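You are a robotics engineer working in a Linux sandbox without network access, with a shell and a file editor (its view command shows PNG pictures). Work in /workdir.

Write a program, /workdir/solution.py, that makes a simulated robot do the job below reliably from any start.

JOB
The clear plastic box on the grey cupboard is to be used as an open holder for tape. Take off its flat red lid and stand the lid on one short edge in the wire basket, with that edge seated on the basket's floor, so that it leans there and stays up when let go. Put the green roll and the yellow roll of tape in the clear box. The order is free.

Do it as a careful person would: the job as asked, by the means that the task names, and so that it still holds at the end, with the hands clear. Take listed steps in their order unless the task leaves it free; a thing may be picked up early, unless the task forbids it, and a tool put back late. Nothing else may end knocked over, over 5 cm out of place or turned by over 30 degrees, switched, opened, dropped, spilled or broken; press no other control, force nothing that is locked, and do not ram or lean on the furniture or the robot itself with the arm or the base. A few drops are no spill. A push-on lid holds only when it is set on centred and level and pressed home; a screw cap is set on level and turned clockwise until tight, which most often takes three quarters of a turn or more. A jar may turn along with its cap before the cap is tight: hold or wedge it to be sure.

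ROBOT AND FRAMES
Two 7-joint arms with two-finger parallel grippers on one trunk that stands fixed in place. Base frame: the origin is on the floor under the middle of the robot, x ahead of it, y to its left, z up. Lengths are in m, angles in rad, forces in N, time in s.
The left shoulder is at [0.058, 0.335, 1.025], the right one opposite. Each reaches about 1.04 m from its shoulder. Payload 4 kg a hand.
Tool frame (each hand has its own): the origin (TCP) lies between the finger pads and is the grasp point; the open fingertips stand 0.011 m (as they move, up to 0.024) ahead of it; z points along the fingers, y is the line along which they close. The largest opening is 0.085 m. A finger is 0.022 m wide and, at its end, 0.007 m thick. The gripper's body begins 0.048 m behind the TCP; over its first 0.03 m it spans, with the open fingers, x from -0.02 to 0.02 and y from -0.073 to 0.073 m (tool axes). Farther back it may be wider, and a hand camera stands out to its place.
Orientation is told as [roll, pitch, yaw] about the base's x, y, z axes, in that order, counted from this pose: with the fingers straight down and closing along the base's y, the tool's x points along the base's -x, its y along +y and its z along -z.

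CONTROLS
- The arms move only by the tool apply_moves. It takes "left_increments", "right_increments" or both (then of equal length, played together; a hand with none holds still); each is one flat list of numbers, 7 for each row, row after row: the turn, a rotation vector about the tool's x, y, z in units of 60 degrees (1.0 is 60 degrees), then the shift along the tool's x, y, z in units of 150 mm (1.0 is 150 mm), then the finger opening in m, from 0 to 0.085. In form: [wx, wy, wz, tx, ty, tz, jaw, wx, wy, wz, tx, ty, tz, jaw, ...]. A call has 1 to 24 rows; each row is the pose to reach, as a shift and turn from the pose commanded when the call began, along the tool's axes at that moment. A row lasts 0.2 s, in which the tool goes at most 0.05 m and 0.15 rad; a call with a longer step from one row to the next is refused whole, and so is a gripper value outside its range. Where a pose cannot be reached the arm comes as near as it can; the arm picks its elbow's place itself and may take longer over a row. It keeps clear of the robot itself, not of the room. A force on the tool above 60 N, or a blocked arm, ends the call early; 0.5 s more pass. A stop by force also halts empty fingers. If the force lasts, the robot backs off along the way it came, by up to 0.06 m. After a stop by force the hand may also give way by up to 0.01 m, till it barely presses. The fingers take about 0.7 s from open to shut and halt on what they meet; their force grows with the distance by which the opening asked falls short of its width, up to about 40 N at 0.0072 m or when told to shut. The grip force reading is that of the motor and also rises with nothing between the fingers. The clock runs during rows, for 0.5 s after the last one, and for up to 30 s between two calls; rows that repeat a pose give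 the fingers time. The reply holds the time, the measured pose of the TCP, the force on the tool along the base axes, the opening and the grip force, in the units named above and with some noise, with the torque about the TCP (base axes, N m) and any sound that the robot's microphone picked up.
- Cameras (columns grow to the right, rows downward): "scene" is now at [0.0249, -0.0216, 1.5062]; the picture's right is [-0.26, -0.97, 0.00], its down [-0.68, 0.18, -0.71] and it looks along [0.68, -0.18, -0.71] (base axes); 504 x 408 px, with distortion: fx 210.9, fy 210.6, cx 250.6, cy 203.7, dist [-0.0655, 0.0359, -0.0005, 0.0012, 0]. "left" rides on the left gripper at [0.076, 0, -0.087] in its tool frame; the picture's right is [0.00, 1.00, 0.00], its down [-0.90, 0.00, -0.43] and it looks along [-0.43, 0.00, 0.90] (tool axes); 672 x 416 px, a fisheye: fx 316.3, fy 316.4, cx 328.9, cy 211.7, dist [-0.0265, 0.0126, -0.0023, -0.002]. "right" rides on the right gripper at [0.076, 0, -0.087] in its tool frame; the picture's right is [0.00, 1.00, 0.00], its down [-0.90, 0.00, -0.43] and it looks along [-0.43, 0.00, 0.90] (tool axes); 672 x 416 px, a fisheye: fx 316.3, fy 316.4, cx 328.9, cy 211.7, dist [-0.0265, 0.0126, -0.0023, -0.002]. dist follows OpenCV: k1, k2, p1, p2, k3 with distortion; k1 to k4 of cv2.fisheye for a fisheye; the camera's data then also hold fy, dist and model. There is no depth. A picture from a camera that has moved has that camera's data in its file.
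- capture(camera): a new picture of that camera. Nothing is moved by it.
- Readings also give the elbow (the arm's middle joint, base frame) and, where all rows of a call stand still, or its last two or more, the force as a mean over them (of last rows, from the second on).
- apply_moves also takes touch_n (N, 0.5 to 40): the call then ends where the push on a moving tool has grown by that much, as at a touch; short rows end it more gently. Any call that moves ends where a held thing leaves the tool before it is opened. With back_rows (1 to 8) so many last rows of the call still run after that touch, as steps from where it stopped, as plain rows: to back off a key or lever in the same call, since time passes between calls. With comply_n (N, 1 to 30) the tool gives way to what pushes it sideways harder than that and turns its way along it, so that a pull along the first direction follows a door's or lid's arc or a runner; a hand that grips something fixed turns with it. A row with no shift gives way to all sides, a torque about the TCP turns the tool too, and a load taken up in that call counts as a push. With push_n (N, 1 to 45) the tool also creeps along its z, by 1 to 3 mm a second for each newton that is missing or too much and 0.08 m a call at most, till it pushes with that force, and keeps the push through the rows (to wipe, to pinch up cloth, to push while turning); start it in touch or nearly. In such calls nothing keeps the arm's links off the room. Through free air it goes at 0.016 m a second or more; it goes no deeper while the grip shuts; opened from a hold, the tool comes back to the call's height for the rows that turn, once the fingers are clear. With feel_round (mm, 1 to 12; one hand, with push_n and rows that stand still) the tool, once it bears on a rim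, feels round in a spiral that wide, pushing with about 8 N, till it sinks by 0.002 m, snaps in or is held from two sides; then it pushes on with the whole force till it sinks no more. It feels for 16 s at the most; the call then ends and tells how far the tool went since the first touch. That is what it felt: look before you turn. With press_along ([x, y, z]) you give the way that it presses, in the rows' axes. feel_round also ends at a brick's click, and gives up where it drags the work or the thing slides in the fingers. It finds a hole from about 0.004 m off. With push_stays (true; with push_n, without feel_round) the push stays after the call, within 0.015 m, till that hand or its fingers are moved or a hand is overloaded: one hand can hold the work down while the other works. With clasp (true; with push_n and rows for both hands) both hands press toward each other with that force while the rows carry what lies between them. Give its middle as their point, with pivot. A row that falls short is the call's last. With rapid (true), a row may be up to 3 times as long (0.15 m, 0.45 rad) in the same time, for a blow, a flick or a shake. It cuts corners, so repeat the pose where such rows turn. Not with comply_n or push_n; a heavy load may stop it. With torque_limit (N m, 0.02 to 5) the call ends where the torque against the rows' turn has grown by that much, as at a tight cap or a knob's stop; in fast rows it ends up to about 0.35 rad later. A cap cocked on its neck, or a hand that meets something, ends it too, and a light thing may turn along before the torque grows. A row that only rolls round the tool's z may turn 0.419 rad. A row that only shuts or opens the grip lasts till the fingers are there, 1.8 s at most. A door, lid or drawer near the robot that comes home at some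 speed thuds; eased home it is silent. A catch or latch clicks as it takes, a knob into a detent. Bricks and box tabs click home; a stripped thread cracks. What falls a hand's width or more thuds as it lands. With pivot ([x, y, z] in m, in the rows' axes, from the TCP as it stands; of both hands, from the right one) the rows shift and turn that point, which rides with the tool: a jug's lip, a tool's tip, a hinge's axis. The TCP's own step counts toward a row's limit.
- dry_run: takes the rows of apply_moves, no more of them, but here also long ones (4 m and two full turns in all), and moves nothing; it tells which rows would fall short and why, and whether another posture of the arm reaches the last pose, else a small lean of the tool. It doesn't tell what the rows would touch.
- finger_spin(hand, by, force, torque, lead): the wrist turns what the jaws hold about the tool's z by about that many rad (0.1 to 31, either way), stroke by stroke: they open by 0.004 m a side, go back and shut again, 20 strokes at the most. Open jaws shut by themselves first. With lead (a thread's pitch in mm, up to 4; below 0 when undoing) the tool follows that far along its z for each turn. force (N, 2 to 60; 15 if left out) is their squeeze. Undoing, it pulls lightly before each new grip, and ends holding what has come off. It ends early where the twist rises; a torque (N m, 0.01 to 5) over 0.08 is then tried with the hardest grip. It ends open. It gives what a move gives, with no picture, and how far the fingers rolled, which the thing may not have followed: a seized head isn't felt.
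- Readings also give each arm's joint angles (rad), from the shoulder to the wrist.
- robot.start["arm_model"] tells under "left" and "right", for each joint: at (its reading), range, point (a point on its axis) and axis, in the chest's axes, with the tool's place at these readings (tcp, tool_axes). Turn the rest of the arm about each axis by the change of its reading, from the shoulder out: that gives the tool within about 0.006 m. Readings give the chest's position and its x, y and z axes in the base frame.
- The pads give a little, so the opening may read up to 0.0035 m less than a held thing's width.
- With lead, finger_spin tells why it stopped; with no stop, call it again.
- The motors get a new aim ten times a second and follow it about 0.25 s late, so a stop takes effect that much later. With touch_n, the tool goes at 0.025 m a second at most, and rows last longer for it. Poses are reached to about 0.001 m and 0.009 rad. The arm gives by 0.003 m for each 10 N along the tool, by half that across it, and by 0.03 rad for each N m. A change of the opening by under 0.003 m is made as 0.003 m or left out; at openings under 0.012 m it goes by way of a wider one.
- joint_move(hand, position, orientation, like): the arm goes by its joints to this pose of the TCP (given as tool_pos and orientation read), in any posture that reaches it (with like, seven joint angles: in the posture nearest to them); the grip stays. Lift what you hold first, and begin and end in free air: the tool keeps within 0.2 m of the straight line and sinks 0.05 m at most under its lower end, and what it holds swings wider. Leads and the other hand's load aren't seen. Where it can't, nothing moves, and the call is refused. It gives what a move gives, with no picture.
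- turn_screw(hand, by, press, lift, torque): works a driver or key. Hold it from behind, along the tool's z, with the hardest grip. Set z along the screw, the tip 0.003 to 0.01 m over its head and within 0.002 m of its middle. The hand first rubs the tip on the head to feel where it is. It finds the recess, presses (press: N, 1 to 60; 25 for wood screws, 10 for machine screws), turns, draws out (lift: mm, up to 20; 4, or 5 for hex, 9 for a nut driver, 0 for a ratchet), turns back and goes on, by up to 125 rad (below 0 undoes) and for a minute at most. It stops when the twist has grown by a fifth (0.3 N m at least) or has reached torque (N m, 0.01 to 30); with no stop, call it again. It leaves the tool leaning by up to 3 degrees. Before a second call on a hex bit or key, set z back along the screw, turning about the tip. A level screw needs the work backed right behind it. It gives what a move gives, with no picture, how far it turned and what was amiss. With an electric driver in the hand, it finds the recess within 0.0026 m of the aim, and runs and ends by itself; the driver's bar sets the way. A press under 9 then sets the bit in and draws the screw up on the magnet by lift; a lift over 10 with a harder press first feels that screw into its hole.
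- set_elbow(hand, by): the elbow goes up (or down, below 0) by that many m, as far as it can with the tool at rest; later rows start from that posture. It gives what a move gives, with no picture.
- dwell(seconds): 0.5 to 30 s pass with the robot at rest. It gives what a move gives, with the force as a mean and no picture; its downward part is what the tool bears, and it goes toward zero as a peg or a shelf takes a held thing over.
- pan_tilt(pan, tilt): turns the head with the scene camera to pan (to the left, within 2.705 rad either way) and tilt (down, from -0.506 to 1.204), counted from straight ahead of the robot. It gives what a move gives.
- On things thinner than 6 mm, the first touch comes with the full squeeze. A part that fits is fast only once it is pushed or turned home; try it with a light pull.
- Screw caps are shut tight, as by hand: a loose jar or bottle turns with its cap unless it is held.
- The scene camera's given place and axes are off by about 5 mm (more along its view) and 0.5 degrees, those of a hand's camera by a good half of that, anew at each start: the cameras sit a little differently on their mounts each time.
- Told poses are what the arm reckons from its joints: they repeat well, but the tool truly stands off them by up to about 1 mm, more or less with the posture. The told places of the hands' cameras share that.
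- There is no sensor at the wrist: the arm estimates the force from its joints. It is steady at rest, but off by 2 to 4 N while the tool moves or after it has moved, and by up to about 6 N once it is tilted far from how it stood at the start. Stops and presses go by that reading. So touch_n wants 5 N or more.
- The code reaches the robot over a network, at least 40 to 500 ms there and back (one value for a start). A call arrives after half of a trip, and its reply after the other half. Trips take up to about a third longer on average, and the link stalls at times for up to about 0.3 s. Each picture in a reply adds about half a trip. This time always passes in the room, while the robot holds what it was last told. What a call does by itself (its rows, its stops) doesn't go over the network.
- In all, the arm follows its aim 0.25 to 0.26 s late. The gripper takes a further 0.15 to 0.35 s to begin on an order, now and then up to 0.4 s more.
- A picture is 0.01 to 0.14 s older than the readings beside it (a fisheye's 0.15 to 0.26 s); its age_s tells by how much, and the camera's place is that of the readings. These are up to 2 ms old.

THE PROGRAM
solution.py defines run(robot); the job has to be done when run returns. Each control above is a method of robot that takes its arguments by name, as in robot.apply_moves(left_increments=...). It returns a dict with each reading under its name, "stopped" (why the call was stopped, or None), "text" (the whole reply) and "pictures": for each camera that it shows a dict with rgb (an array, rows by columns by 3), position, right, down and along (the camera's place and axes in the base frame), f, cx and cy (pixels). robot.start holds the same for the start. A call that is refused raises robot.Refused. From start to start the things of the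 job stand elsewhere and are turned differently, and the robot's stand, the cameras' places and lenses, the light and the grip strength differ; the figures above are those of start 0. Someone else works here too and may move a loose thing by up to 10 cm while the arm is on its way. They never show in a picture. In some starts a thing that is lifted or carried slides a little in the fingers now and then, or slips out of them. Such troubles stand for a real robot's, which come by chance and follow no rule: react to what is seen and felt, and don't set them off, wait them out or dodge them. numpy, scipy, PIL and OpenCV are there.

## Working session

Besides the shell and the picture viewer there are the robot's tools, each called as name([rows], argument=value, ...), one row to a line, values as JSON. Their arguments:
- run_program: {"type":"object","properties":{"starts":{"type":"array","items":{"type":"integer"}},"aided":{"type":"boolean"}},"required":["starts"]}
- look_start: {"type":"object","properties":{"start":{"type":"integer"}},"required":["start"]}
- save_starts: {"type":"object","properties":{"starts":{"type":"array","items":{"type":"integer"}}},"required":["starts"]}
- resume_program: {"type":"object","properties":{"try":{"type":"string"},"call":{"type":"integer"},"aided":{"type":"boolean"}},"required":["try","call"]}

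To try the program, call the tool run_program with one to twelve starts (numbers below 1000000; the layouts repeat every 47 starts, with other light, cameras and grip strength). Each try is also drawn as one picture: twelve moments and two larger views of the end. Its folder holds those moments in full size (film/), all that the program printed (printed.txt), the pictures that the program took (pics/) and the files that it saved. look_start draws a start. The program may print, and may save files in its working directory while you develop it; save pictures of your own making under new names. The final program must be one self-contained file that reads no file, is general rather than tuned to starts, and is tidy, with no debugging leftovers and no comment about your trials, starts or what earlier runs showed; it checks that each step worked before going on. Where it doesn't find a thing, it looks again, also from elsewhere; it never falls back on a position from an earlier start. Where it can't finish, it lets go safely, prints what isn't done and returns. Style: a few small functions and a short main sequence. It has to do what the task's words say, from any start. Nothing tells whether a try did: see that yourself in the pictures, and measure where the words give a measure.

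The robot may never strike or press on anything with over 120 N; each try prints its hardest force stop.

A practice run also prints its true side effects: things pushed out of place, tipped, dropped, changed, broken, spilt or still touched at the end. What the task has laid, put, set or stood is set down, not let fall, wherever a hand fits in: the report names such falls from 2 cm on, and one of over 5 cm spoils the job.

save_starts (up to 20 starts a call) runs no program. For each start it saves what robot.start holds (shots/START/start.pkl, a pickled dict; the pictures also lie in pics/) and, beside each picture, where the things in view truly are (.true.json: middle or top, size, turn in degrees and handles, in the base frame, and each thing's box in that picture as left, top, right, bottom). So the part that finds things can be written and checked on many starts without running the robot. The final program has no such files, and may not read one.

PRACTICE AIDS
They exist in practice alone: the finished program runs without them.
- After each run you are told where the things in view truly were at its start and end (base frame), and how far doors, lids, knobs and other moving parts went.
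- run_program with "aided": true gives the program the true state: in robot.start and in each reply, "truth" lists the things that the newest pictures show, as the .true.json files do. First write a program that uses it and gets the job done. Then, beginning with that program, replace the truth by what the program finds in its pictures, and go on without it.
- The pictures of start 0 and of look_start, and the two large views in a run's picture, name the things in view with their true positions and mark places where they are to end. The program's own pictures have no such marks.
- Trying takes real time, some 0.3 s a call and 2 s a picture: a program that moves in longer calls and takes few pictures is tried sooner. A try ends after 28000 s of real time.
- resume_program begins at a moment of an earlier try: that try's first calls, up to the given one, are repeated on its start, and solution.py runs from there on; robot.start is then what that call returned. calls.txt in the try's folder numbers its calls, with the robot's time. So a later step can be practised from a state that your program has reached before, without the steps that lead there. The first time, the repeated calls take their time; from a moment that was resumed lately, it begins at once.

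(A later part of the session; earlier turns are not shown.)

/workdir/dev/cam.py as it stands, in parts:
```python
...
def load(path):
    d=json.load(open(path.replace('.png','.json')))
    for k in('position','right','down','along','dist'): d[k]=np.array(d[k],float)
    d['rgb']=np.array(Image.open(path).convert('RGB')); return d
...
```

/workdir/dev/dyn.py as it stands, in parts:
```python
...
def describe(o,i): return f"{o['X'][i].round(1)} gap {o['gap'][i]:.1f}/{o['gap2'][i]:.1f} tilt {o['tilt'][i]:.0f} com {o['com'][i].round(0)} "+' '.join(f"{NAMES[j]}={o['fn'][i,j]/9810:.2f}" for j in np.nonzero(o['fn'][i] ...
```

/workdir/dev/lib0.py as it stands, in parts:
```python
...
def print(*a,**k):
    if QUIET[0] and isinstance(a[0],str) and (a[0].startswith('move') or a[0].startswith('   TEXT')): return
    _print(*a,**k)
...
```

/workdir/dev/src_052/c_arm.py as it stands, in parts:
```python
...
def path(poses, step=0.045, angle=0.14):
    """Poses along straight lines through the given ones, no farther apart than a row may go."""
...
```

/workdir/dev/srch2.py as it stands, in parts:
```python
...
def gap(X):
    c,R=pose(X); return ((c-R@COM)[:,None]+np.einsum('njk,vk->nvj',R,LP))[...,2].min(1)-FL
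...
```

View /workdir/runs/052_start109/film.png

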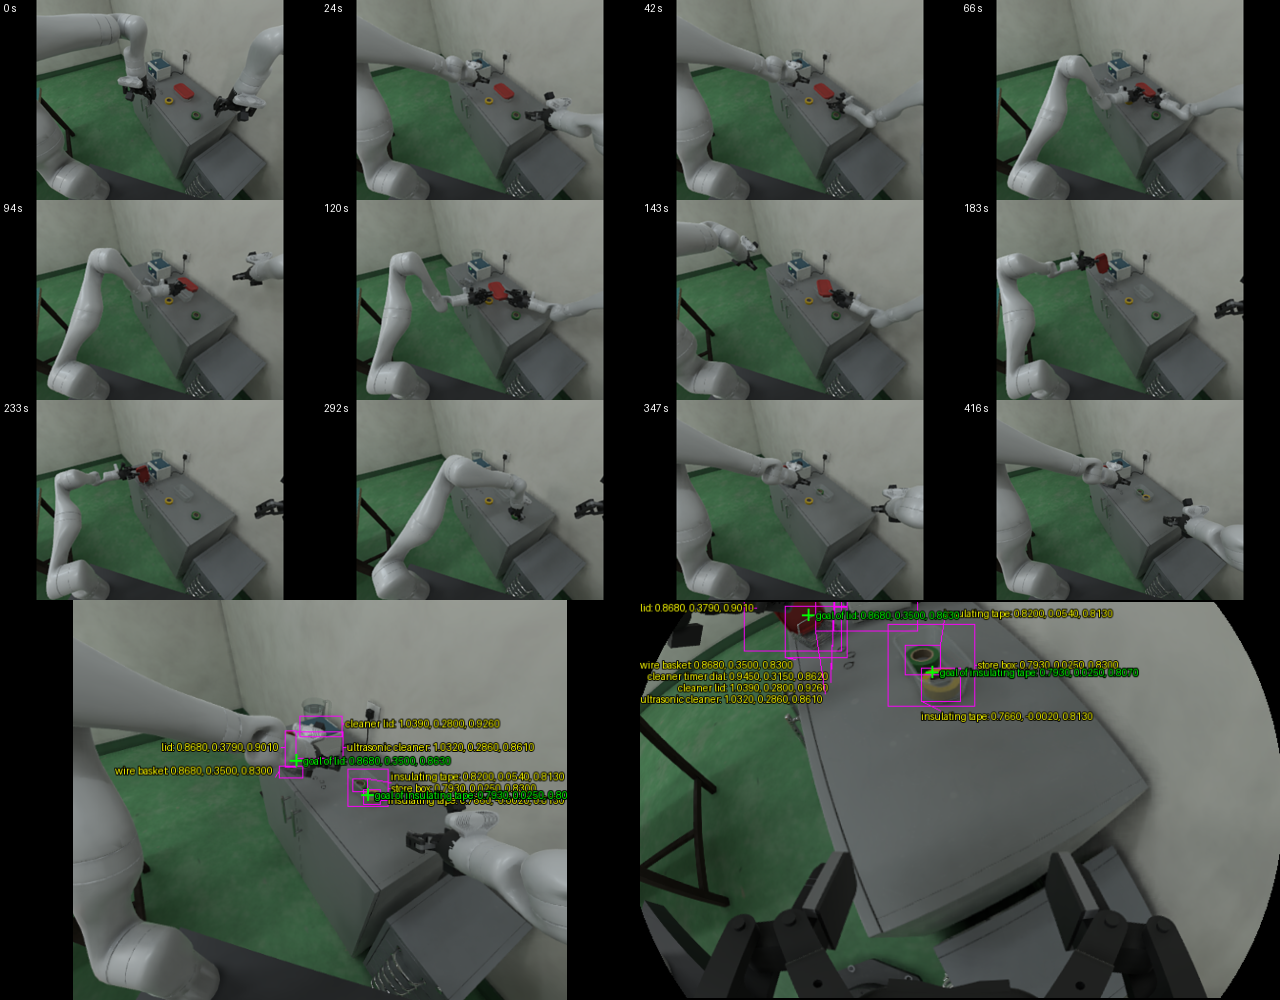

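```bash
cd /workdir && cat dev/dyn.py; echo ------; cat dev/srch.py; echo ------; cat dev/srch2.py; echo -----; cat dev/fit2.py; echo ----; cat dev/grid2.py
```

```text
"""batch rigid-body sim of the lid in the (fixed) basket, mm and s"""
import numpy as np
from scipy.spatial.transform import Rotation as Rot
R00=np.array([[1,0,0],[0,0,-1],[0,1,0.]])
LX,LY,H,FL=57,33.5,32,7
s2=np.sqrt(.5)
def planes(L):
    L=np.array(L,float)
    while len(L)<7: L=np.vstack([L,L[-1]])
    return L
OUT=[[1,0,0,49],[-1,0,0,49],[0,-1,0,0],[s2,-s2,0,19*s2],[-s2,-s2,0,19*s2]]
BODY=planes(OUT+[[0,0,-1,0],[0,0,1,17]])
PLATE=planes(OUT+[[0,0,-1,0],[0,0,1,7]])
FLAP=planes([[1,0,0,25],[-1,0,0,25],[0,-1,0,.5],[0,1,0,2],[0,0,-1,-6],[0,0,1,28]])
def skirt(i,j,k):
    o=np.array(OUT[i],float); inner=-o; inner[3]+=2
    return planes([o,inner,OUT[j],OUT[k],[0,0,-1,0],[0,0,1,17]])
SK=[skirt(0,3,3),skirt(1,4,4),skirt(3,0,2),skirt(4,1,2)]
def pairs():
    P=[]
    rim=[([-LX-5,LY,H],[LX+5,LY,H]),([-LX-5,-LY,H],[LX+5,-LY,H]),([LX,-LY-5,H],[LX,LY+5,H])]
    for s in rim: P+=[(s,0,BODY),(s,0,FLAP)]
    for s in[([0,36,30],[0,30,58.5]),([0,-36,30],[0,-30,58.5]),([0,-30,58.5],[0,30,58.5])]:
        P+=[(s,1.6,q) for q in[PLATE]+SK]
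    return np.array([p[0][0] for p in P],float),np.array([p[0][1] for p in P],float),np.array([p[1] for p in P],float),np.array([p[2] for p in P])
SA,SB,SR,PL=pairs()
NAMES=['y+','y+flap','y-','y-flap','end','endflap']+[f'{a}:{b}' for a in('post+','post-','bar') for b in('plate','sk+','sk-','ch+','ch-')]
LP=np.array([[s*19,0,c] for s in(1,-1) for c in(0,17)]+[[s*25,-.5,c] for s in(1,-1) for c in(6,28)],float)
NAMES+=[f'{w}:v{i}' for w in('floor','xwall','ywall') for i in range(8)]
COM=np.array([0,85,6.5]); INERT=np.array([2600.,850.,3350.])
def pose(X):
    X=np.atleast_2d(X); R=Rot.from_euler('ZXY',np.radians(X[:,3:6])).as_matrix()@R00
    return X[:,:3]+R@COM,R
def unpose(c,R): return np.column_stack([c-R@COM,np.degrees(Rot.from_matrix(R@R00.T).as_euler('ZXY'))])
def contacts(c,R):
    """gap, point, normal (force direction on the lid), world"""
    t=c-R@COM
    A=np.einsum('nsj,njk->nsk',SA[None]-t[:,None],R); D=np.einsum('sj,njk->nsk',SB-SA,R)
    al=np.einsum('nsk,spk->nsp',A,PL[...,:3])-PL[...,3]; be=np.einsum('nsk,spk->nsp',D,PL[...,:3])+1e-9
    bi=np.where(be>0,be,np.nan)[...,:,None]; bj=np.where(be<=0,be,np.nan)[...,None,:]
    w=-bj/(bi-bj); val=w*al[...,:,None]+(1-w)*al[...,None,:]
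    val=np.nan_to_num(val,nan=-1e9).reshape(*al.shape[:2],-1); k=val.argmax(-1); i,j=k//7,k%7
    g=lambda a,i:np.take_along_axis(a,i[...,None],-1)[...,0]
    b1,b2,a1,a2=g(be,i),g(be,j),g(al,i),g(al,j); den=np.where(np.abs(b1-b2)<1e-12,1e-12,b1-b2)
    u=(a2-a1)/den; w=(-b2/den)[...,None]; S=np.arange(len(SA))[None]
    n=w*PL[S,i,:3]+(1-w)*PL[S,j,:3]
    uc=np.clip(u,0,1); f=al+be*uc[...,None]; m=f.argmax(-1); d=f.max(-1)
    end=(uc!=u)|(np.linalg.norm(n,axis=-1)<0.05)
    n=np.where(end[...,None],PL[S,m,:3],n); nn=np.linalg.norm(n,axis=-1)
    d=d/nn-SR; n=-np.einsum('njk,nsk->nsj',R,n/nn[...,None])
    p=SA+uc[...,None]*(SB-SA)+n*SR[:,None]
    W=t[:,None]+np.einsum('njk,vk->nvj',R,LP); N=len(c)
    low=np.where(W[...,2]<H-1,0,50.)
    nx=np.zeros((N,8,3)); nx[...,0]=-np.sign(W[...,0]); ny=np.zeros((N,8,3)); ny[...,1]=-np.sign(W[...,1]); nz=np.zeros((N,8,3)); nz[...,2]=1
    return (np.concatenate([d,W[...,2]-FL,LX-np.abs(W[...,0])+low,LY-np.abs(W[...,1])+low],1),np.concatenate([p,W,W,W],1),np.concatenate([n,nz,nx,ny],1))
def simulate(X,mu,T=0.8,dt=4e-4,hold=0.0,damp=3.0):
    """hold: time for which the orientation is kept while it sinks (frictionless sideways)"""
    c,R=pose(X); N=len(c); v=np.zeros((N,3)); om=np.zeros((N,3)); k=1.5e5; cd=120.
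    mu=np.broadcast_to(mu,(N,))[:,None]; st=None
    for it in range(int((T+hold)/dt)):
        held=it*dt<hold
        if it%2==0:
            d,p,n=contacts(c,R); r=p-c[:,None]
            if st is None: st=np.zeros_like(p)
        vp=v[:,None]+np.cross(om[:,None],r); vn=(vp*n).sum(-1)
        if it%2: d=d+vn*dt
        fn=np.where((d<0)&(d>-2.5),np.maximum(-k*d-cd*vn,0),0)
        vt=vp-vn[...,None]*n; st=st+vt*dt; st-=n*(st*n).sum(-1)[...,None]
        ft=-k*0.6*st-cd*0.5*vt; lim=(0 if held else mu)*fn; m=np.linalg.norm(ft,axis=-1)+1e-9; sc=np.minimum(1,lim/m)
        ft*=sc[...,None]; st=np.where((sc<1)[...,None],-ft/(k*0.6),st)
        F=fn[...,None]*n+ft; Fs=F.sum(1); Fs[:,2]-=9810; tau=np.cross(r,F).sum(1)
        v=(v+dt*Fs)*(1-dt*(80 if held else damp))
        if not held:
            om=(om+dt*np.einsum('njk,nk->nj',R,np.einsum('nj,njk->nk',tau,R)/INERT))*(1-dt*damp)
        dead=R[:,2,1]<0.45; v[dead]=0; om[dead]=0
        c=c+v*dt; R=Rot.from_rotvec(om*dt).as_matrix()@R
    W=(c-R@COM)[:,None]+np.einsum('njk,vk->nvj',R,LP)
    return dict(X=unpose(c,R),ok=(R[:,2,1]>0.46)&(np.linalg.norm(om,axis=1)<0.15),gap=W[...,2].min(1)-FL,tilt=np.degrees(np.arccos(R[:,2,1])),fn=fn,com=c,
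                gap2=np.maximum(W[:,LP[:,0]>0,2].min(1),W[:,LP[:,0]<0,2].min(1))-FL)
def describe(o,i): return f"{o['X'][i].round(1)} gap {o['gap'][i]:.1f}/{o['gap2'][i]:.1f} tilt {o['tilt'][i]:.0f} com {o['com'][i].round(0)} "+' '.join(f"{NAMES[j]}={o['fn'][i,j]/9810:.2f}" for j in np.nonzero(o['fn'][i]>50)[0])
------
import sys,pickle,time; sys.path.insert(0,'dev')
from dyn import *
np.set_printoptions(suppress=True,linewidth=220)
def sink(X):
    """lower along the lid's long axis until first contact; shift sideways greedily"""
    X=X.copy(); rng=np.random.default_rng(1)
    for it in range(260):
        Y=X+np.column_stack([rng.normal(0,1.0,(len(X),2)),-np.abs(rng.normal(0,1.0,len(X))),np.zeros((len(X),3))])*(2 if it<80 else 0.6 if it<180 else 0.2)
        ok=contacts(*pose(Y))[0].min(1)>0; X[ok]=Y[ok]
    return X
if __name__=='__main__':
    seed=int(sys.argv[1]); mu=float(sys.argv[2]); rng=np.random.default_rng(seed); N=6000
    X=np.column_stack([rng.uniform(0,52,N),rng.uniform(-22,22,N),rng.uniform(18,32,N),rng.choice([0,-180],N)+rng.uniform(45,90,N),rng.uniform(-30,30,N),rng.uniform(-35,35,N)])
    X=X[contacts(*pose(X))[0].min(1)>0][:600]; print(len(X)); t=time.time(); X=sink(X); print(time.time()-t)
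    o=simulate(X,mu,T=0.9); o['X0']=X; pickle.dump(o,open(f'/tmp/dyn_{seed}_{mu}.pkl','wb')); print(time.time()-t,o['ok'].sum())
    for i in [i for i in np.argsort(o['gap']) if o['ok'][i]][:25]: print(X[i].round(0),'->',describe(o,i))
------
import sys,pickle,time; sys.path.insert(0,'dev')
from dyn import *
np.set_printoptions(suppress=True,linewidth=220)
def gap(X):
    c,R=pose(X); return ((c-R@COM)[:,None]+np.einsum('njk,vk->nvj',R,LP))[...,2].min(1)-FL
def sink(X,rng,turn=0.0):
    X=X.copy(); N=len(X)
    for it in range(400):
        s=2.5 if it<120 else 0.8 if it<300 else 0.25
        Y=X+np.column_stack([rng.normal(0,1.0,(N,2)),rng.normal(-0.3,0.4,N),rng.normal(0,turn,(N,3))])*s
        ok=(contacts(*pose(Y))[0].min(1)>0)&(Y[:,2]<X[:,2]+0.1*s); X[ok]=Y[ok]
    return X
if __name__=='__main__':
    seed=int(sys.argv[1]); rng=np.random.default_rng(seed); N=60000
    X=np.column_stack([rng.uniform(-5,55,N),rng.uniform(-28,28,N),rng.uniform(20,40,N),rng.choice([0,-180],N)+rng.uniform(40,90,N),rng.uniform(-45,45,N),rng.uniform(-45,45,N)])
    X=np.vstack([x[(contacts(*pose(x))[0].min(1)>0)&(gap(x)<21)] for x in np.array_split(X,30)])[:3000]; print(len(X)); t=time.time()
    X=np.vstack([sink(x,rng,0.25) for x in np.array_split(X,6)]); g=gap(X); print(time.time()-t,np.histogram(g,[-1,1,3,5,7,9,12,20])[0])
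    X=X[g<8.5]; pickle.dump(X,open(f'/tmp/deep_{seed}.pkl','wb'))
    for mu in(0.4,0.7):
        o=simulate(X,mu,T=1.2); o['X0']=X; pickle.dump(o,open(f'/tmp/dyn2_{seed}_{mu}.pkl','wb')); print('mu',mu,len(X),time.time()-t,o['ok'].sum())
        for i in [i for i in np.argsort(o['gap']) if o['ok'][i]][:16]: print(X[i].round(0),'->',describe(o,i))
-----
import numpy as np, sys
from scipy.optimize import minimize
from scipy.spatial.transform import Rotation as Rot
# lid frame (mm): a along short edge, b along long axis from the foot edge, c thickness (0 top face, 17 skirt edge)
R00=np.array([[1,0,0],[0,0,-1],[0,1,0.]])
def seg(p,q,n): return np.linspace(p,q,n)
LX,LY,H,FL=57,33.5,32,7
def basket():
    P=[]
    for o in(0,5):
        L,W=LX+o,LY+o
        P+=[seg([-L,W,H],[L,W,H],120),seg([-L,-W,H],[L,-W,H],120),seg([L,-W,H],[L,W,H],70),seg([-L,-W,H],[-L,W,H],70)]
    P=np.vstack(P); r=np.zeros(len(P))
    Q=np.vstack([seg([0,36,30],[0,30,58.5],30),seg([0,-36,30],[0,-30,58.5],30),seg([0,-30,58.5],[0,30,58.5],60)])
    return np.vstack([P,Q]),np.r_[r,np.full(len(Q),1.6)]
B,BR=basket()
def sdf(Q):
    a=np.abs(Q[:,0]); b=np.abs(Q[:,1]-85); c=Q[:,2]
    body=np.max([a-49,b-85,(a+b-104)/np.sqrt(2),-c,c-17],0)
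    flap=np.max([a-25,b-85.5,83-b,6-c,c-28],0)
    return np.minimum(body,flap)
LP=np.array([[s*a,b,c] for s in(1,-1) for a,b in((19,0),(49,30)) for c in(0,17)]+[[s*25,-.5,c] for s in(1,-1) for c in(6,28)],float)
def pose(x): return Rot.from_euler('ZXY',np.radians(x[3:6])).as_matrix()@R00, np.array(x[:3],float)
def parts(x,cl=0.0):
    R,t=pose(x); d=sdf((B-t)@R)-BR
    W=LP@R.T+t
    ins=np.maximum(np.abs(W[:,0])-LX,np.abs(W[:,1])-LY)
    wall=np.minimum(ins+cl,H-W[:,2]+cl)
    foot=np.maximum(np.abs(t[0])-LX,abs(t[1])-LY)
    pen=np.sum(np.minimum(d-cl,0)**2)+np.sum(np.minimum(W[:,2]-FL,0)**2)+np.sum(np.maximum(wall,0)**2)+max(foot,0)**2
    hl=W[LP[:,0]>0,2].min()-FL; hr=W[LP[:,0]<0,2].min()-FL
    return pen,hl,hr,np.degrees(np.arccos(R[2,1])),np.degrees(np.arcsin(R[2,0])),d.min(),t+R@[0,85,7]
def solve(x0,mode,lean,cl=0):
    def f(x,w):
        pen,hl,hr,tilt,*_=parts(x,cl)
        return (min(hl,hr)+0.1*max(hl,hr) if mode=='low' else max(hl,hr))+w*pen+max(0,tilt-lean)**2
    x=np.array(x0,float)
    for w in(0.05,1,10):
        x=minimize(f,x,args=(w,),method='Nelder-Mead',options=dict(maxfev=600,initial_simplex=x+np.vstack([np.zeros(6),np.eye(6)*(5 if w<1 else 1.5)]))).x
    return f(x,10),x,parts(x,cl)
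if __name__=='__main__':
    np.set_printoptions(suppress=True,linewidth=200)
    rng=np.random.default_rng(0)
    for mode in sys.argv[1:]:
      for lean in(5,15,25,35,45):
        res=[]
        for k in range(20):
            x0=[rng.uniform(15,45),rng.uniform(-15,15),15,rng.choice([50,-130])+rng.uniform(-30,30),rng.uniform(-lean,lean),rng.uniform(-lean,lean)]
            res.append(solve(x0,mode,lean))
        res.sort(key=lambda r:r[0])
        seen=[]
        for r in res:
            if any(np.abs(r[1][3:]-s).max()<12 for s in seen): continue
            seen.append(r[1][3:]); print(mode,lean,round(r[0],1),r[1].round(1),np.round(r[2][:-1],1),r[2][-1].round(0),flush=True)
            if len(seen)==3: break
----
import sys,pickle,time; sys.path.insert(0,'dev')
from dyn import *
from srch2 import gap
np.set_printoptions(suppress=True,linewidth=250)
def sink(X,rng):
    X=X.copy(); N=len(X)
    for it in range(900):
        s=3 if it<300 else 1.0 if it<600 else 0.25
        Y=X+np.column_stack([rng.normal(0,1.0,(N,2)),rng.normal(-0.25,0.4,N),rng.normal(0,0.8,N),np.zeros((N,2))])*s
        ok=(contacts(*pose(Y))[0].min(1)>0)&(Y[:,2]<X[:,2]+0.1*s); X[ok]=Y[ok]
    return X
if __name__=='__main__':
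    rng=np.random.default_rng(0)
    leans=np.arange(0,37,3.); tilts=np.arange(-33,7,3.)
    G=np.array([[l,t] for l in leans for t in tilts]); K=3
    X=[]
    for l,t in G:
        c=np.column_stack([rng.uniform(25,52,300),rng.uniform(-28,0,300),rng.uniform(25,50,300),rng.uniform(-128,-112,300),np.full(300,l),np.full(300,t)])
        c=c[contacts(*pose(c))[0].min(1)>0]; c=c[np.argsort(c[:,2])][:K]
        while len(c)<K: c=np.vstack([c,[40,-10,90,-120,l,t]])
        X.append(c)
    X=sink(np.vstack(X),rng).reshape(len(G),K,6); X=X[np.arange(len(G)),X[:,:,2].argmin(1)]
    print('held gap; rows lean, cols tilt',tilts); 
    for l,r in zip(leans,gap(X).reshape(len(leans),-1)): print(l,r.round(1))
    out={'X':X}
    for mu in(0.3,0.45,0.6):
        o=simulate(X,mu,T=1.5); out[mu]=o; print('mu',mu)
        for l,ok,g,ti,x in zip(leans,o['ok'].reshape(len(leans),-1),o['gap'].reshape(len(leans),-1),o['tilt'].reshape(len(leans),-1),o['X'].reshape(len(leans),-1,6)):
            print(f'{l:3.0f}',' '.join(f'{a:4.1f}({y[4]:3.0f},{y[5]:3.0f})' if k else '      -      ' for k,a,y in zip(ok,g,x)))
    pickle.dump(out,open('/tmp/grid2.pkl','wb'))
```

```bash
cd /workdir && ls /tmp/dyn*.pkl /tmp/deep* /tmp/grid2.pkl 2>/dev/null; cat > /tmp/q.py <<'E'
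import sys,pickle,glob; sys.path.insert(0,'dev')
from dyn import *
from srch2 import gap
np.set_printoptions(suppress=True,linewidth=250)
for f in sorted(glob.glob('/tmp/dyn2_*.pkl')):
    o=pickle.load(open(f,'rb')); print(f,len(o['ok']),o['ok'].sum())
    for i in [i for i in np.argsort(o['gap']) if o['ok'][i]][:3]: print('  ',o['X0'][i].round(0),'->',describe(o,i)[:230])
out=pickle.load(open('/tmp/grid2.pkl','rb')); leans=np.arange(0,37,3.); tilts=np.arange(-33,7,3.)
print(tilts)
for l,r in zip(leans,gap(out['X']).reshape(len(leans),-1)): print(l,r.round(1))
for mu in (0.45,0.6):
    o=out[mu]; print(mu)
    for l,ok,g in zip(leans,o['ok'].reshape(len(leans),-1),o['gap'].reshape(len(leans),-1)): print(f'{l:3.0f}',' '.join(f'{a:4.1f}' if k else '  - ' for k,a in zip(ok,g)))
E
python /tmp/q.py
```

```text
/tmp/deep_1.pkl
/tmp/deep_2.pkl
/tmp/dyn2_1_0.4.pkl
/tmp/dyn2_1_0.7.pkl
/tmp/dyn2_2_0.4.pkl
/tmp/dyn2_2_0.7.pkl
/tmp/dyn_1_0.35.pkl
/tmp/dyn_1_0.8.pkl
/tmp/grid2.pkl
/tmp/dyn2_1_0.4.pkl 540 41
   [  39.  -15.   23. -118.    9.  -13.] -> [  49.2  -12.3   32.8 -111.6   46.2   -4.3] gap 3.9/6.5 tilt 46 com [-9. 18. 87.] y+=1.24 end=1.06 post-:plate=0.43 bar:plate=0.43 ywall:v4=1.04
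   [  38.  -13.   21. -121.    7.  -11.] -> [  38.   -13.4   20.7 -120.8    8.8   -9.8] gap 4.7/13.1 tilt 13 com [ 29.   9. 102.] y+=0.78 y-=0.74 post-:ch+=0.30
   [  28.  -22.   28. -109.    8.  -23.] -> [  27.5  -22.3   27.5 -108.6    8.2  -22.9] gap 6.4/25.4 tilt 24 com [ 21.  15. 104.] y+=0.70 y-flap=0.30
/tmp/dyn2_1_0.7.pkl 540 73
   [  49.   -4.   25. -120.   28.   10.] -> [  49.2   -4.8   26.  -118.7   32.7    7.8] gap 0.6/6.3 tilt 33 com [-1. 10. 93.] y+=0.72 y-=0.71 post-:plate=0.31 bar:plate=0.31 xwall:v2=0.81
   [  47.   -2.   23. -122.   14.   11.] -> [  49.1   -5.5   25.9 -118.7   32.9    7. ] gap 0.7/5.8 tilt 34 com [-1. 10. 93.] y+=0.73 y-=0.77 post-:plate=0.32 bar:plate=0.32 xwall:v2=0.86
   [  29.  -26.   28. -117.    5.  -27.] -> [  26.   -34.8   36.9 -118.5   32.8  -40.3] gap 0.9/28.1 tilt 50 com [17. 33. 88.] y+=0.69 y-flap=2.52 end=0.45 post-:ch+=2.54
/tmp/dyn2_2_0.4.pkl 546 41
   [  44.  -13.   23. -119.   22.   -6.] -> [  49.3  -12.1   32.8 -111.3   46.4   -4.1] gap 3.9/6.4 tilt 47 com [-10.  17.  86.] y+=1.30 y-=0.38 end=1.11 post-:plate=0.38 bar:plate=0.38 ywall:v4=0.88
   [  39.  -16.   26. -118.   11.  -16.] -> [  38.2  -16.    23.  -120.5   12.2  -13.1] gap 4.1/15.2 tilt 18 com [ 27.  13. 103.] y+=0.82 y-=0.64 post-:ch+=0.39 ywall:v4=0.25
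   [  53.    3.   20. -100.    7.    7.] -> [  54.4    2.7   22.9 -100.    15.4    7.4] gap 4.9/11.1 tilt 17 com [ 24.  -3. 102.] y+=1.02 y-=0.96 xwall:v2=0.67
/tmp/dyn2_2_0.7.pkl 546 76
   [  49.   -2.   23. -120.   22.   11.] -> [  49.4   -2.5   24.4 -118.7   27.2    9.9] gap 0.3/8.0 tilt 29 com [ 4.  6. 96.] y+=1.06 y-=1.14 post-:sk+=0.78 xwall:v2=1.07
   [  29.  -27.   28. -118.    7.  -29.] -> [  27.1  -34.1   34.6 -118.5   28.   -38.4] gap 0.4/27.8 tilt 46 com [20. 30. 90.] y+=0.64 y-flap=1.50 end=0.46 post-:ch+=1.30
   [  49.   -2.   25. -120.   24.   13.] -> [  49.7   -3.4   26.8 -118.    33.5    9. ] gap 0.7/7.2 tilt 35 com [-2.  9. 93.] y+=1.29 y-=1.23 post-:sk+=0.91 xwall:v2=1.41
[-33. -30. -27. -24. -21. -18. -15. -12.  -9.  -6.  -3.   0.   3.   6.]
0.0 [6.9 7.1 8.2 8.2 8.  7.4 6.9 6.9 7.  7.6 8.4 9.7 8.8 9.6]
3.0 [5.9 6.  6.8 7.1 7.7 7.1 6.2 6.1 6.2 6.7 8.1 8.6 7.6 7.8]
6.0 [5.3 5.  5.7 6.5 6.5 6.4 5.5 5.8 5.4 6.1 6.8 7.7 6.5 6.8]
9.0 [3.6 3.9 4.6 5.3 5.6 6.5 5.2 4.8 4.8 5.7 6.6 6.9 5.7 4.8]
12.0 [2.8 3.  3.6 4.4 4.8 5.6 5.  4.2 4.2 4.9 5.2 6.3 4.9 4.4]
15.0 [1.8 2.3 2.9 3.7 4.4 5.1 4.9 3.7 3.9 4.1 4.6 5.4 4.1 3. ]
18.0 [1.3 1.7 2.6 3.6 4.2 4.7 4.7 3.8 3.3 3.5 4.  5.  3.4 2.4]
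21.0 [1.  2.1 2.7 3.6 4.1 4.4 4.6 3.9 2.9 3.5 3.4 4.3 3.1 1.6]
24.0 [1.7 2.4 3.1 3.8 4.  4.2 4.5 3.8 2.8 2.9 3.  4.2 2.3 1.1]
27.0 [2.1 2.8 3.4 4.1 4.1 4.1 4.3 4.  3.  2.9 2.7 3.2 1.8 0.6]
30.0 [2.8 3.4 3.9 4.3 4.3 4.2 4.3 4.  3.7 2.3 2.3 2.9 1.4 0.8]
33.0 [3.4 4.2 4.8 4.6 4.5 4.2 4.2 4.2 3.7 3.  2.1 2.5 1.5 1. ]
36.0 [4.3 4.9 5.4 5.1 4.7 4.4 4.3 4.2 3.6 3.2 2.1 2.9 2.1 1.6]
0.45
  0   -    -    -    -    -    -    -    -   6.9  7.5   -    -   8.7  7.9
  3   -    -    -   7.2   -   6.5  6.6  6.4  6.3  6.4   -   8.4   -   6.5
  6   -    -    -   4.7  6.2  6.3  5.3   -   5.3   -    -   6.8  6.0   - 
  9   -    -    -    -    -    -   4.6  4.2  3.7   -    -    -    -    - 
 12   -    -    -   2.4  5.0   -   3.6  3.3  3.4   -    -    -    -    - 
 15   -    -    -   2.5  4.8   -   4.0  3.5  3.9   -    -    -    -    - 
 18   -    -    -   2.7   -    -   4.1  2.9  2.8  3.4   -    -    -    - 
 21   -    -   2.4  3.2   -    -   3.8  2.9  2.4   -   3.9   -    -   1.4
 24   -    -   2.7  3.4   -    -    -   3.5  2.4   -   3.8   -   3.5  0.8
 27   -    -   3.2  4.2   -    -    -    -   3.0   -   3.8  2.8  1.5  0.6
 30   -    -   3.7  4.5   -    -    -    -    -   2.3  2.4  2.5  1.4  0.8
 33   -    -   4.5  5.2   -    -    -    -   3.2   -   2.1  2.4  1.6  1.0
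 36   -    -    -    -    -    -    -    -   4.3  2.4  2.0  2.8  2.4  2.0
0.6
  0   -    -    -    -   7.7  6.8  6.7   -   6.9  7.5   -    -   8.9  8.7
  3  6.7  3.7  0.5  7.2   -   6.5  6.5  6.4  6.1  6.3   -   8.4  2.5  2.7
  6   -   0.4  0.8  4.6  6.2  6.3  5.2  2.7  5.2  5.3  3.5  6.9  6.0   - 
  9  0.5  0.6  1.0  2.6  4.6   -   4.6  4.1  3.3   -    -   2.7  1.7  1.5
 12   -   0.8  2.1  2.8  4.4   -   3.3  3.2  3.8  3.6  2.5  2.1   -    - 
 15  0.5  1.1  2.1  3.2  4.4   -   2.9  3.5  2.8  3.1  2.5  1.7  1.0  0.9
 18  0.5  1.3  2.4  3.1  4.6   -   4.1  2.7  2.3  2.3  2.8  2.2  0.9  0.6
 21  0.7  1.9  2.5  3.3  4.7   -   4.3  2.3  2.5  3.2  2.5  4.1  2.2  0.4
 24  1.6  2.2  2.7  3.5  4.9   -    -   3.4  2.4   -   2.6  3.5  1.3  0.4
 27  2.1  2.7  3.2  4.1  5.4   -    -   3.6  2.6   -   2.9  1.8  1.2  0.6
 30  3.0  3.4  3.7  4.4   -    -    -    -   3.5  2.0  2.0  2.0  1.3  0.7
 33  4.0   -   4.6  4.8   -    -    -   4.0  4.0  3.4  2.0  2.2  1.6  1.0
 36   -    -   5.9  5.7  6.4  7.2   -   6.3  3.6  2.3  2.0  2.8  2.3  1.7
```

```bash
cd /workdir && for f in e15 e16 e17 e18 e19 e20 e21 e22; do echo "== $f"; cat dev/$f.py | cut -c1-220; done; ls runs | head -40
```

```text
== e15
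def bframe(b,cam=None,name='wire basket'):
    r=b.robot.capture(camera=cam) if cam else b.r
    t=[t for t in r['truth'] if t['name']==name][0]
    a=np.radians(t['yaw']); c=np.array(t['centre']); c[2]=0
    return c,hdir(a),hdir(a+np.pi/2),t
def run(robot):
    b=Bot(robot); h='left'; QUIET[0]=True
    c,x,y,t=bframe(b)
    R=frame(-UP,x); tip=np.array([0,0,0.0242])
    goto(b,h,c+0.03*x+0.95*UP,R)
    b.move(h,jaw=0.0,hold=2); bframe(b,h)
    def shove(px,py,d,dist,name,z,ang,obj='wire basket'):
        c,x,y,t=bframe(b,name=obj); Rr=frame(-UP,rot(UP,np.radians(ang))@x); d=unit(d)
        e=c+px*x+py*y+z*UP; D=(d[0]*x+d[1]*y)
        b.move(h,e*[1,1,0]+0.885*UP-Rr@tip,Rr); b.move(h,e-Rr@tip,Rr,v=0.02)
        b.move(h,e+D*dist-Rr@tip,Rr,v=0.002,hold=2)
        c,x,y,t=bframe(b,h,obj); pm,Rm=b.pose(h); q=pm+Rm@tip-c
        a=np.degrees(np.arctan2(Rm[:,0]@y,Rm[:,0]@x))
        print('SHOVE',name,round(q@x,4),round(q@y,4),q[2].round(4),'ang',a.round(1),'along x,y of tool',(q@Rm[:,0]).round(4),((q*[1,1,0])@Rm[:,1]).round(4),t['centre'],t['yaw'],t['tilt'],b.r[h+'_wrist_force'])
        b.move(h,e-Rr@tip+0.4*D*dist,Rr,v=0.02); b.move(h,e*[1,1,0]+0.885*UP-Rr@tip+0.4*D*dist,Rr)
    shove(0.025,0,(0,1),0.026,'long wall in, width dir',0.826,-90)
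    shove(0.025,0,(0,-1),0.026,'long wall in -, width dir',0.826,-90)
    shove(0.02,0.06,(0,-1),0.016,'long wall out, width dir',0.826,-90)
    shove(0.0,0.06,(0,-1),0.016,'post out, width dir',0.826,-90)
    shove(0.0,0.06,(0,-1),0.02,'post out high, width dir',0.85,-90)
    for a in (20,45,70):
        d=hdir(np.radians(180-a))[:2]; e=np.array([-0.059,0.023])+d*0.05
        shove(e[0],e[1],-d,0.021,f'corner {a}',0.855,90-a,'lid')
== e16
def bframe(b,cam=None,name='wire basket'):
    r=b.robot.capture(camera=cam) if cam else b.r
    t=[t for t in r['truth'] if t['name']==name][0]
    a=np.radians(t['yaw']); c=np.array(t['centre']); c[2]=0
    return c,hdir(a),hdir(a+np.pi/2),t
def run(robot):
    b=Bot(robot); h='left'; QUIET[0]=True
    c,x,y,t=bframe(b)
    R=frame(-UP,x); tip=np.array([0,0,0.0242])
    goto(b,h,c+0.03*x+0.95*UP,R)
    b.move(h,jaw=0.0,hold=2); bframe(b,h)
    def shove(px,py,d,dist,name,z,ang,obj='wire basket'):
        c,x,y,t=bframe(b,name=obj); Rr=frame(-UP,rot(UP,np.radians(ang))@x); d=unit(d)
        e=c+px*x+py*y+z*UP; D=(d[0]*x+d[1]*y)
        b.move(h,e*[1,1,0]+0.885*UP-Rr@tip,Rr); b.move(h,e-Rr@tip,Rr,v=0.02)
        b.move(h,e+D*dist-Rr@tip,Rr,v=0.002,hold=2)
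        c,x,y,t=bframe(b,h,obj); pm,Rm=b.pose(h); q=pm+Rm@tip-c
        a=np.degrees(np.arctan2(Rm[:,0]@y,Rm[:,0]@x))
        print('SHOVE',name,round(q@x,4),round(q@y,4),q[2].round(4),'ang',a.round(1),'along x,y of tool',(q@Rm[:,0]).round(4),((q*[1,1,0])@Rm[:,1]).round(4),t['centre'],t['yaw'],t['tilt'],b.r[h+'_wrist_force'])
        b.move(h,e-Rr@tip+0.4*D*dist,Rr,v=0.02); b.move(h,e*[1,1,0]+0.885*UP-Rr@tip+0.4*D*dist,Rr)
    def corner(a,px,py,z,dist,ang=None):
        d=hdir(np.radians(180-a))[:2]; e=np.array([px,py])+d*0.016
        shove(e[0],e[1],-d,dist,f'corner {a} at {px},{py} z {z}',z,90-a if ang is None else ang,'lid')
    corner(45,-0.074,0.038,0.855,0.016)
    corner(45,-0.074,0.038,0.865,0.018)
    corner(45,-0.078,0.042,0.855,0.022,-45)
    corner(33,-0.080,0.033,0.855,0.015)
    corner(57,-0.069,0.044,0.855,0.015)
    corner(10,-0.085,0.025,0.855,0.013)
    corner(80,-0.06,0.049,0.855,0.013)
    corner(90,0.0,0.049,0.866,0.013)
    corner(0,-0.085,0.0,0.866,0.013)
== e17
def lid_level(t,sign=1):
    c=np.array(t['centre']); c[2]=t['foot_top_z'][1]; u=hdir(np.radians(t['yaw']))*sign
    return c-0.085*u,np.column_stack([np.cross(u,-UP),u,-UP])
def rel(L,T): return L[1].T@(T[0]-L[0]),L[1].T@T[1]
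def lid_from(T,G):
    R=T[1]@G[1].T; return T[0]-R@G[0],R
def run(robot):
    b=Bot(robot); b.jaw={'left':0.0,'right':0.0}
    T=show(b,cam='left')
    a=np.radians(T['lid']['yaw']); u=hdir(a)
    L=lid_level(T['lid']); GL=rel(L,b.pose('left'))
    b.move('right',jaw=0.085,hold=1)
    b.move('right',b.cmd['right'][0]-0.07*u+0.02*UP,v=0.01)
    b.move('right',b.cmd['right'][0]-0.1*u+0.15*UP)
    b.move('left',b.cmd['left'][0]+0.12*UP)
    L=(np.array([0.42,0.0,1.05]),np.column_stack([[0,1,0],[1,0,0],[0,0,-1.]]))
    b.move('left',*tool_for(L,GL)); T=show(b,cam='left')
    L=lid_from(b.pose('left'),GL)
    GR=(np.array([-0.049+0.024-0.0237,0.125,0.0085]),frame([1,0,0],[0,1,0]))
    p,R=tool_for(L,GR)
    goto(b,'right',p-0.08*R[:,2],R,[(p,R)])
    b.move('right',p-0.05*R[:,2],R,jaw=0.04); b.snap('right')
    b.move('right',p,R,v=0.01); b.move('right',jaw=0.0,hold=2); show(b,cam='right')
    b.move('left',jaw=0.04,hold=2); p,R=b.cmd['left']; b.move('left',p-0.06*R[:,2]); T=show(b,cam='left'); show(b,cam='right')
    G=rel(L,b.pose('right')); print('G',G[0].round(4).tolist(),G[1].round(4).tolist())
    print('pred centre',(L[0]+L[1]@[0,0.085,0.0085]).round(4))
    b.move('left',*look_pose([0.5,0.0,1.04],[0.2,-1,0.3],0.22,[1,0,0])); b.snap('left')
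    b.move('left',*look_pose([0.5,0.0,1.04],[0.0,-0.5,0.9],0.2,[1,0,0])); b.snap('left')
== e18
def run(robot):
    b=Bot(robot); b.jaw={'left':0.04,'right':0.0}; h='right'; QUIET[0]=True
    T=show(b,cam='left'); L=lid_level(T['lid']); G=rel(L,b.pose(h)); print('G',G[0].round(4).tolist(),G[1].round(4).tolist())
    b.move('left',*look_pose([0.69,0.0,0.83],[0.45,-0.8,-0.4],0.3,UP))
    bk=((0.69,0.0),0.0)
    pts=np.array([[s*49,24,c] for s in(1,-1) for c in(0,17)]+[[s*25,0,c] for s in(1,-1) for c in(0,26)])/1000
    first=True
    for lean,tilt in[(0,0),(0,10),(0,20),(0,30),(0,40),(0,50),(0,60),(0,75),(20,0),(-20,0),(40,0),(-40,0),(20,45),(-20,45)]:
        L=lid_in_basket(bk,[0,0,0,28,lean,tilt]); low=(pts@L[1].T)[:,2].min()
        L=(L[0]+UP*(0.009-low),L[1]); p,R=tool_for(L,G)
        if first:
            b.move(h,p+0.1*UP,R); print(b.r["right_joint angles"],b.r["right_elbow"]); b.r=robot.set_elbow(hand=h,by=0.15); print(b.r["right_joint angles"],b.r["right_elbow"],b.r["t"]); first=False
        b.move(h,p+0.015*UP,R); ok=b.move(h,p,R,hold=2)
        b.move(h,p-0.02*UP,R,v=0.0006,touch_n=3)
        Lm=lid_from(b.pose(h),G); n=Lm[1].T@-UP
        print('TOUCH',lean,tilt,ok,'n',n.round(3),'support',round((Lm[0][2]-0.8)*1000,1),'model',round(-(pts@Lm[1].T)[:,2].min()*1000,1),'pred c',(Lm[0]+Lm[1]@[0,0.085,0.0085]).round(4),tr(b,'left'),b.r['stopped'] is not
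        b.move(h,p+0.015*UP,R)
== e19
def run(robot):
    b=Bot(robot); b.jaw={'left':0.04,'right':0.0}; h='right'; QUIET[0]=True
    T=show(b,cam='left'); L=lid_level(T['lid']); G=rel(L,b.pose(h)); print('G',G[0].round(4).tolist(),G[1].round(4).tolist())
    b.move('left',*look_pose([0.74,-0.1,0.85],[0.3,-0.8,-0.5],0.3,UP))
    def box():
        t=[t for t in robot.capture(camera='left')['truth'] if t['name']=='store box'][0]
        return np.array(t['centre']),np.radians(t['yaw'])
    first=True
    for yaw,bs in((0,(30,25,20,15,10,5,2,35)),(-25,(25,15,8)),(20,(25,15,8))):
      for bb in bs:
        c,a=box(); u=hdir(a); w=min(49,bb+13) if bb>10 else 23
        def at(gap):
            L=lid_in_basket((c,a),[0,0,61-bb,yaw,0,0]); n=L[1].T@u
            s=max(n@[w,0,cc] for cc in(0,17))/1000
            side=L[1]@[w/1000,0,0.0085]; side=side-u*(side@u)
            return tool_for((L[0]-u*(0.081+s+gap)-side,L[1]),G)
        if first:
            p,R=at(0.02); b.move(h,p+0.1*UP,rot(UP,0.1)@R); 
            first=False
        ok=b.move(h,*at(0.016)); ok&=b.move(h,*at(-0.002),v=0.002,hold=2)
        c2,a2=box(); Lm=lid_from(b.pose(h),G); u=hdir(a2); n=Lm[1].T@u
        print('PUSH',yaw,bb,ok,'b',round((0.861-Lm[0][2])*1000,1),'n',n.round(3),'support',round(((c2-Lm[0])@u-0.081)*1000,1),'moved',round((c2-c)@u*1000,1),round(np.degrees(a2)),(Lm[0]+Lm[1]@[0,0.085,0.0085]).round(4),t
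        b.move(h,*at(0.016))
== e20
def run(robot):
    b=Bot(robot); b.jaw={'left':0.04,'right':0.0}; h='right'; QUIET[0]=True
    T=show(b,cam='left'); L=lid_level(T['lid']); G=rel(L,b.pose(h)); print('G',G[0].round(4).tolist(),G[1].round(4).tolist())
    b.move('left',b.cmd['left'][0]+[0.05,0.08,0.05])
    b.move('left',*look_pose([0.865,0.02,0.845],[0.55,-0.7,-0.45],0.19,UP))
    bk=((0.876,0.01),np.radians(136-180))
    b.move(h,*tool_for(lid_in_basket(bk,[-32,0,90,63,0,0]),G)); print(tr(b,'left'),b.r['right_joint angles'])
== e21
G=(np.array([-0.048,0.1267,0.0086]),np.array([[0.017,0.0072,0.9998],[0.9999,-0.0001,-0.017],[-0.0,1.0,-0.0072]]))
bk=((0.876,0.01),np.radians(136-180))
def run(robot):
    b=Bot(robot); b.jaw={'left':0.04,'right':0.0}; h='right'; QUIET[0]=True
    L=lid_in_basket(bk,X)
    def at(s): return tool_for((L[0]+L[1][:,1]*s/1000,L[1]),G)
    b.move(h,*at(60)); b.move(h,*at(22),v=0.01,hold=2); F0=np.array(b.r[h+'_wrist_force'])
    for s in (14,8,4,2,0,-1.5,-3,-4.5,-6):
        b.move(h,*at(s),v=0.002,hold=2); F=np.array(b.r[h+'_wrist_force'])-F0
        Lm=lid_from(b.pose(h),G)
        print(s,F.round(1),(Lm[0]+Lm[1]@[0,0.085,0.0085]).round(4),tr(b))
        if F[2]>FMAX: break
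    b.snap('left')
    for j in(0.021,0.028,0.04,0.06):
        b.move(h,jaw=j,hold=2); print('jaw',j,tr(b))
    p,R=b.cmd[h]; b.move(h,p-0.06*R[:,2],v=0.02); print(tr(b,'left')); b.r=robot.dwell(seconds=5); print(tr(b,h))
    b.move('left',*look_pose([0.865,0.02,0.82],[0.75,-0.35,-0.55],0.15,UP)); b.snap('left')
== e22
G0=(np.array([-0.048,0.1267,0.0086]),np.array([[0.017,0.0072,0.9998],[0.9999,-0.0001,-0.017],[-0.0,1.0,-0.0072]]))
def flip(x): return [-x[0],-x[1],x[2],x[3]+180,x[4],x[5]]
def truth(b,name): return [t for t in b.r['truth'] if t['name']==name][0]
def regauge(b,h,G,bk):
    from scipy.optimize import brentq
    b.move(h,*tool_for(lid_in_basket(bk,[-35,0,85,61,0,12]),G),hold=2); t=truth(b,'lid'); L=lid_from(b.pose(h),G)
    ext=t['foot_top_z'][1]-t['foot_top_z'][0]
    f=lambda a:np.abs((L[1]@rot(UP,a))[2])@[0.098,0.17,0.017]-ext
    a=min(np.radians(np.arange(-11,11,0.1)),key=lambda a:abs(f(a))); R=L[1]@rot(UP,a)
    G=rel((np.array(t['centre'])-R@[0,0.085,0.0085],R),b.pose(h)); print('  regauge',np.degrees(a).round(1),G[0].round(4)); return G
def state(b):
    t=truth(b,'lid'); k=truth(b,'wire basket'); q=rot(UP,-np.radians(k['yaw']))@(np.array(t['centre'])-[k['centre'][0],k['centre'][1],0.8])*1000
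    return f"c {q.round(0)} tilt {90-t['tilt']} yaw {(t['yaw']-k['yaw'])%360} foot {t['foot_top_z']} bk {k['centre']} {k['yaw']} {k['tilt']}"
def run(robot):
    b=Bot(robot); b.jaw={'left':0.04,'right':0.0}; h='right'; QUIET[0]=True; G=G0
    for S,M,F in PATHS:
        k=truth(b,'wire basket'); bk=(k['centre'],np.radians(k['yaw']-180)); print('POSE',F)
        G=regauge(b,h,G,bk)
        at=lambda x:tool_for(lid_in_basket(bk,flip(x)),G)
        b.move(h,*at(S)); b.move(h,*at(M),v=0.005,w=0.03,hold=2); F0=np.array(b.r[h+'_wrist_force'])
        b.move(h,*at(F),v=0.004,w=0.03,hold=2); print('  at F',state(b),(b.r[h+'_wrist_force']-F0).round(1))
        b.move(h,b.cmd[h][0]-0.002*UP,v=0.001,hold=2); print('  -2  ',state(b),(b.r[h+'_wrist_force']-F0).round(1))
        for j in(0.021,0.03,0.045,0.06,0.075):
            b.move(h,jaw=j,hold=1); print('  jaw',j,state(b))
        b.r=robot.dwell(seconds=8); print('  dwell',state(b)); b.snap('left')
        for j in(0.06,0.045,0.03,0.02,0.0): b.move(h,jaw=j)
        b.move(h,*at(M),v=0.004,w=0.03); b.move(h,*at(S),v=0.005,w=0.03)
        if b.r[h+'_grip_width']<0.01: print('lost'); return
003_start0
004_start27
005_start20
006_start20
007_start13
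008_start13
009_start20
010_start13
011_start13
012_start13
013_start13
014_start13
015_start27
016_start27
017_start27
018_start27
019_start13
020_start13
021_start13
022_start13
023_start13
024_start13
025_start13
026_start13
027_start0
027_start1
027_start13
027_start15
027_start17
027_start20
027_start22
027_start27
027_start29
027_start3
027_start6
027_start9
028_start7
029_start2
029_start30
029_start7
```

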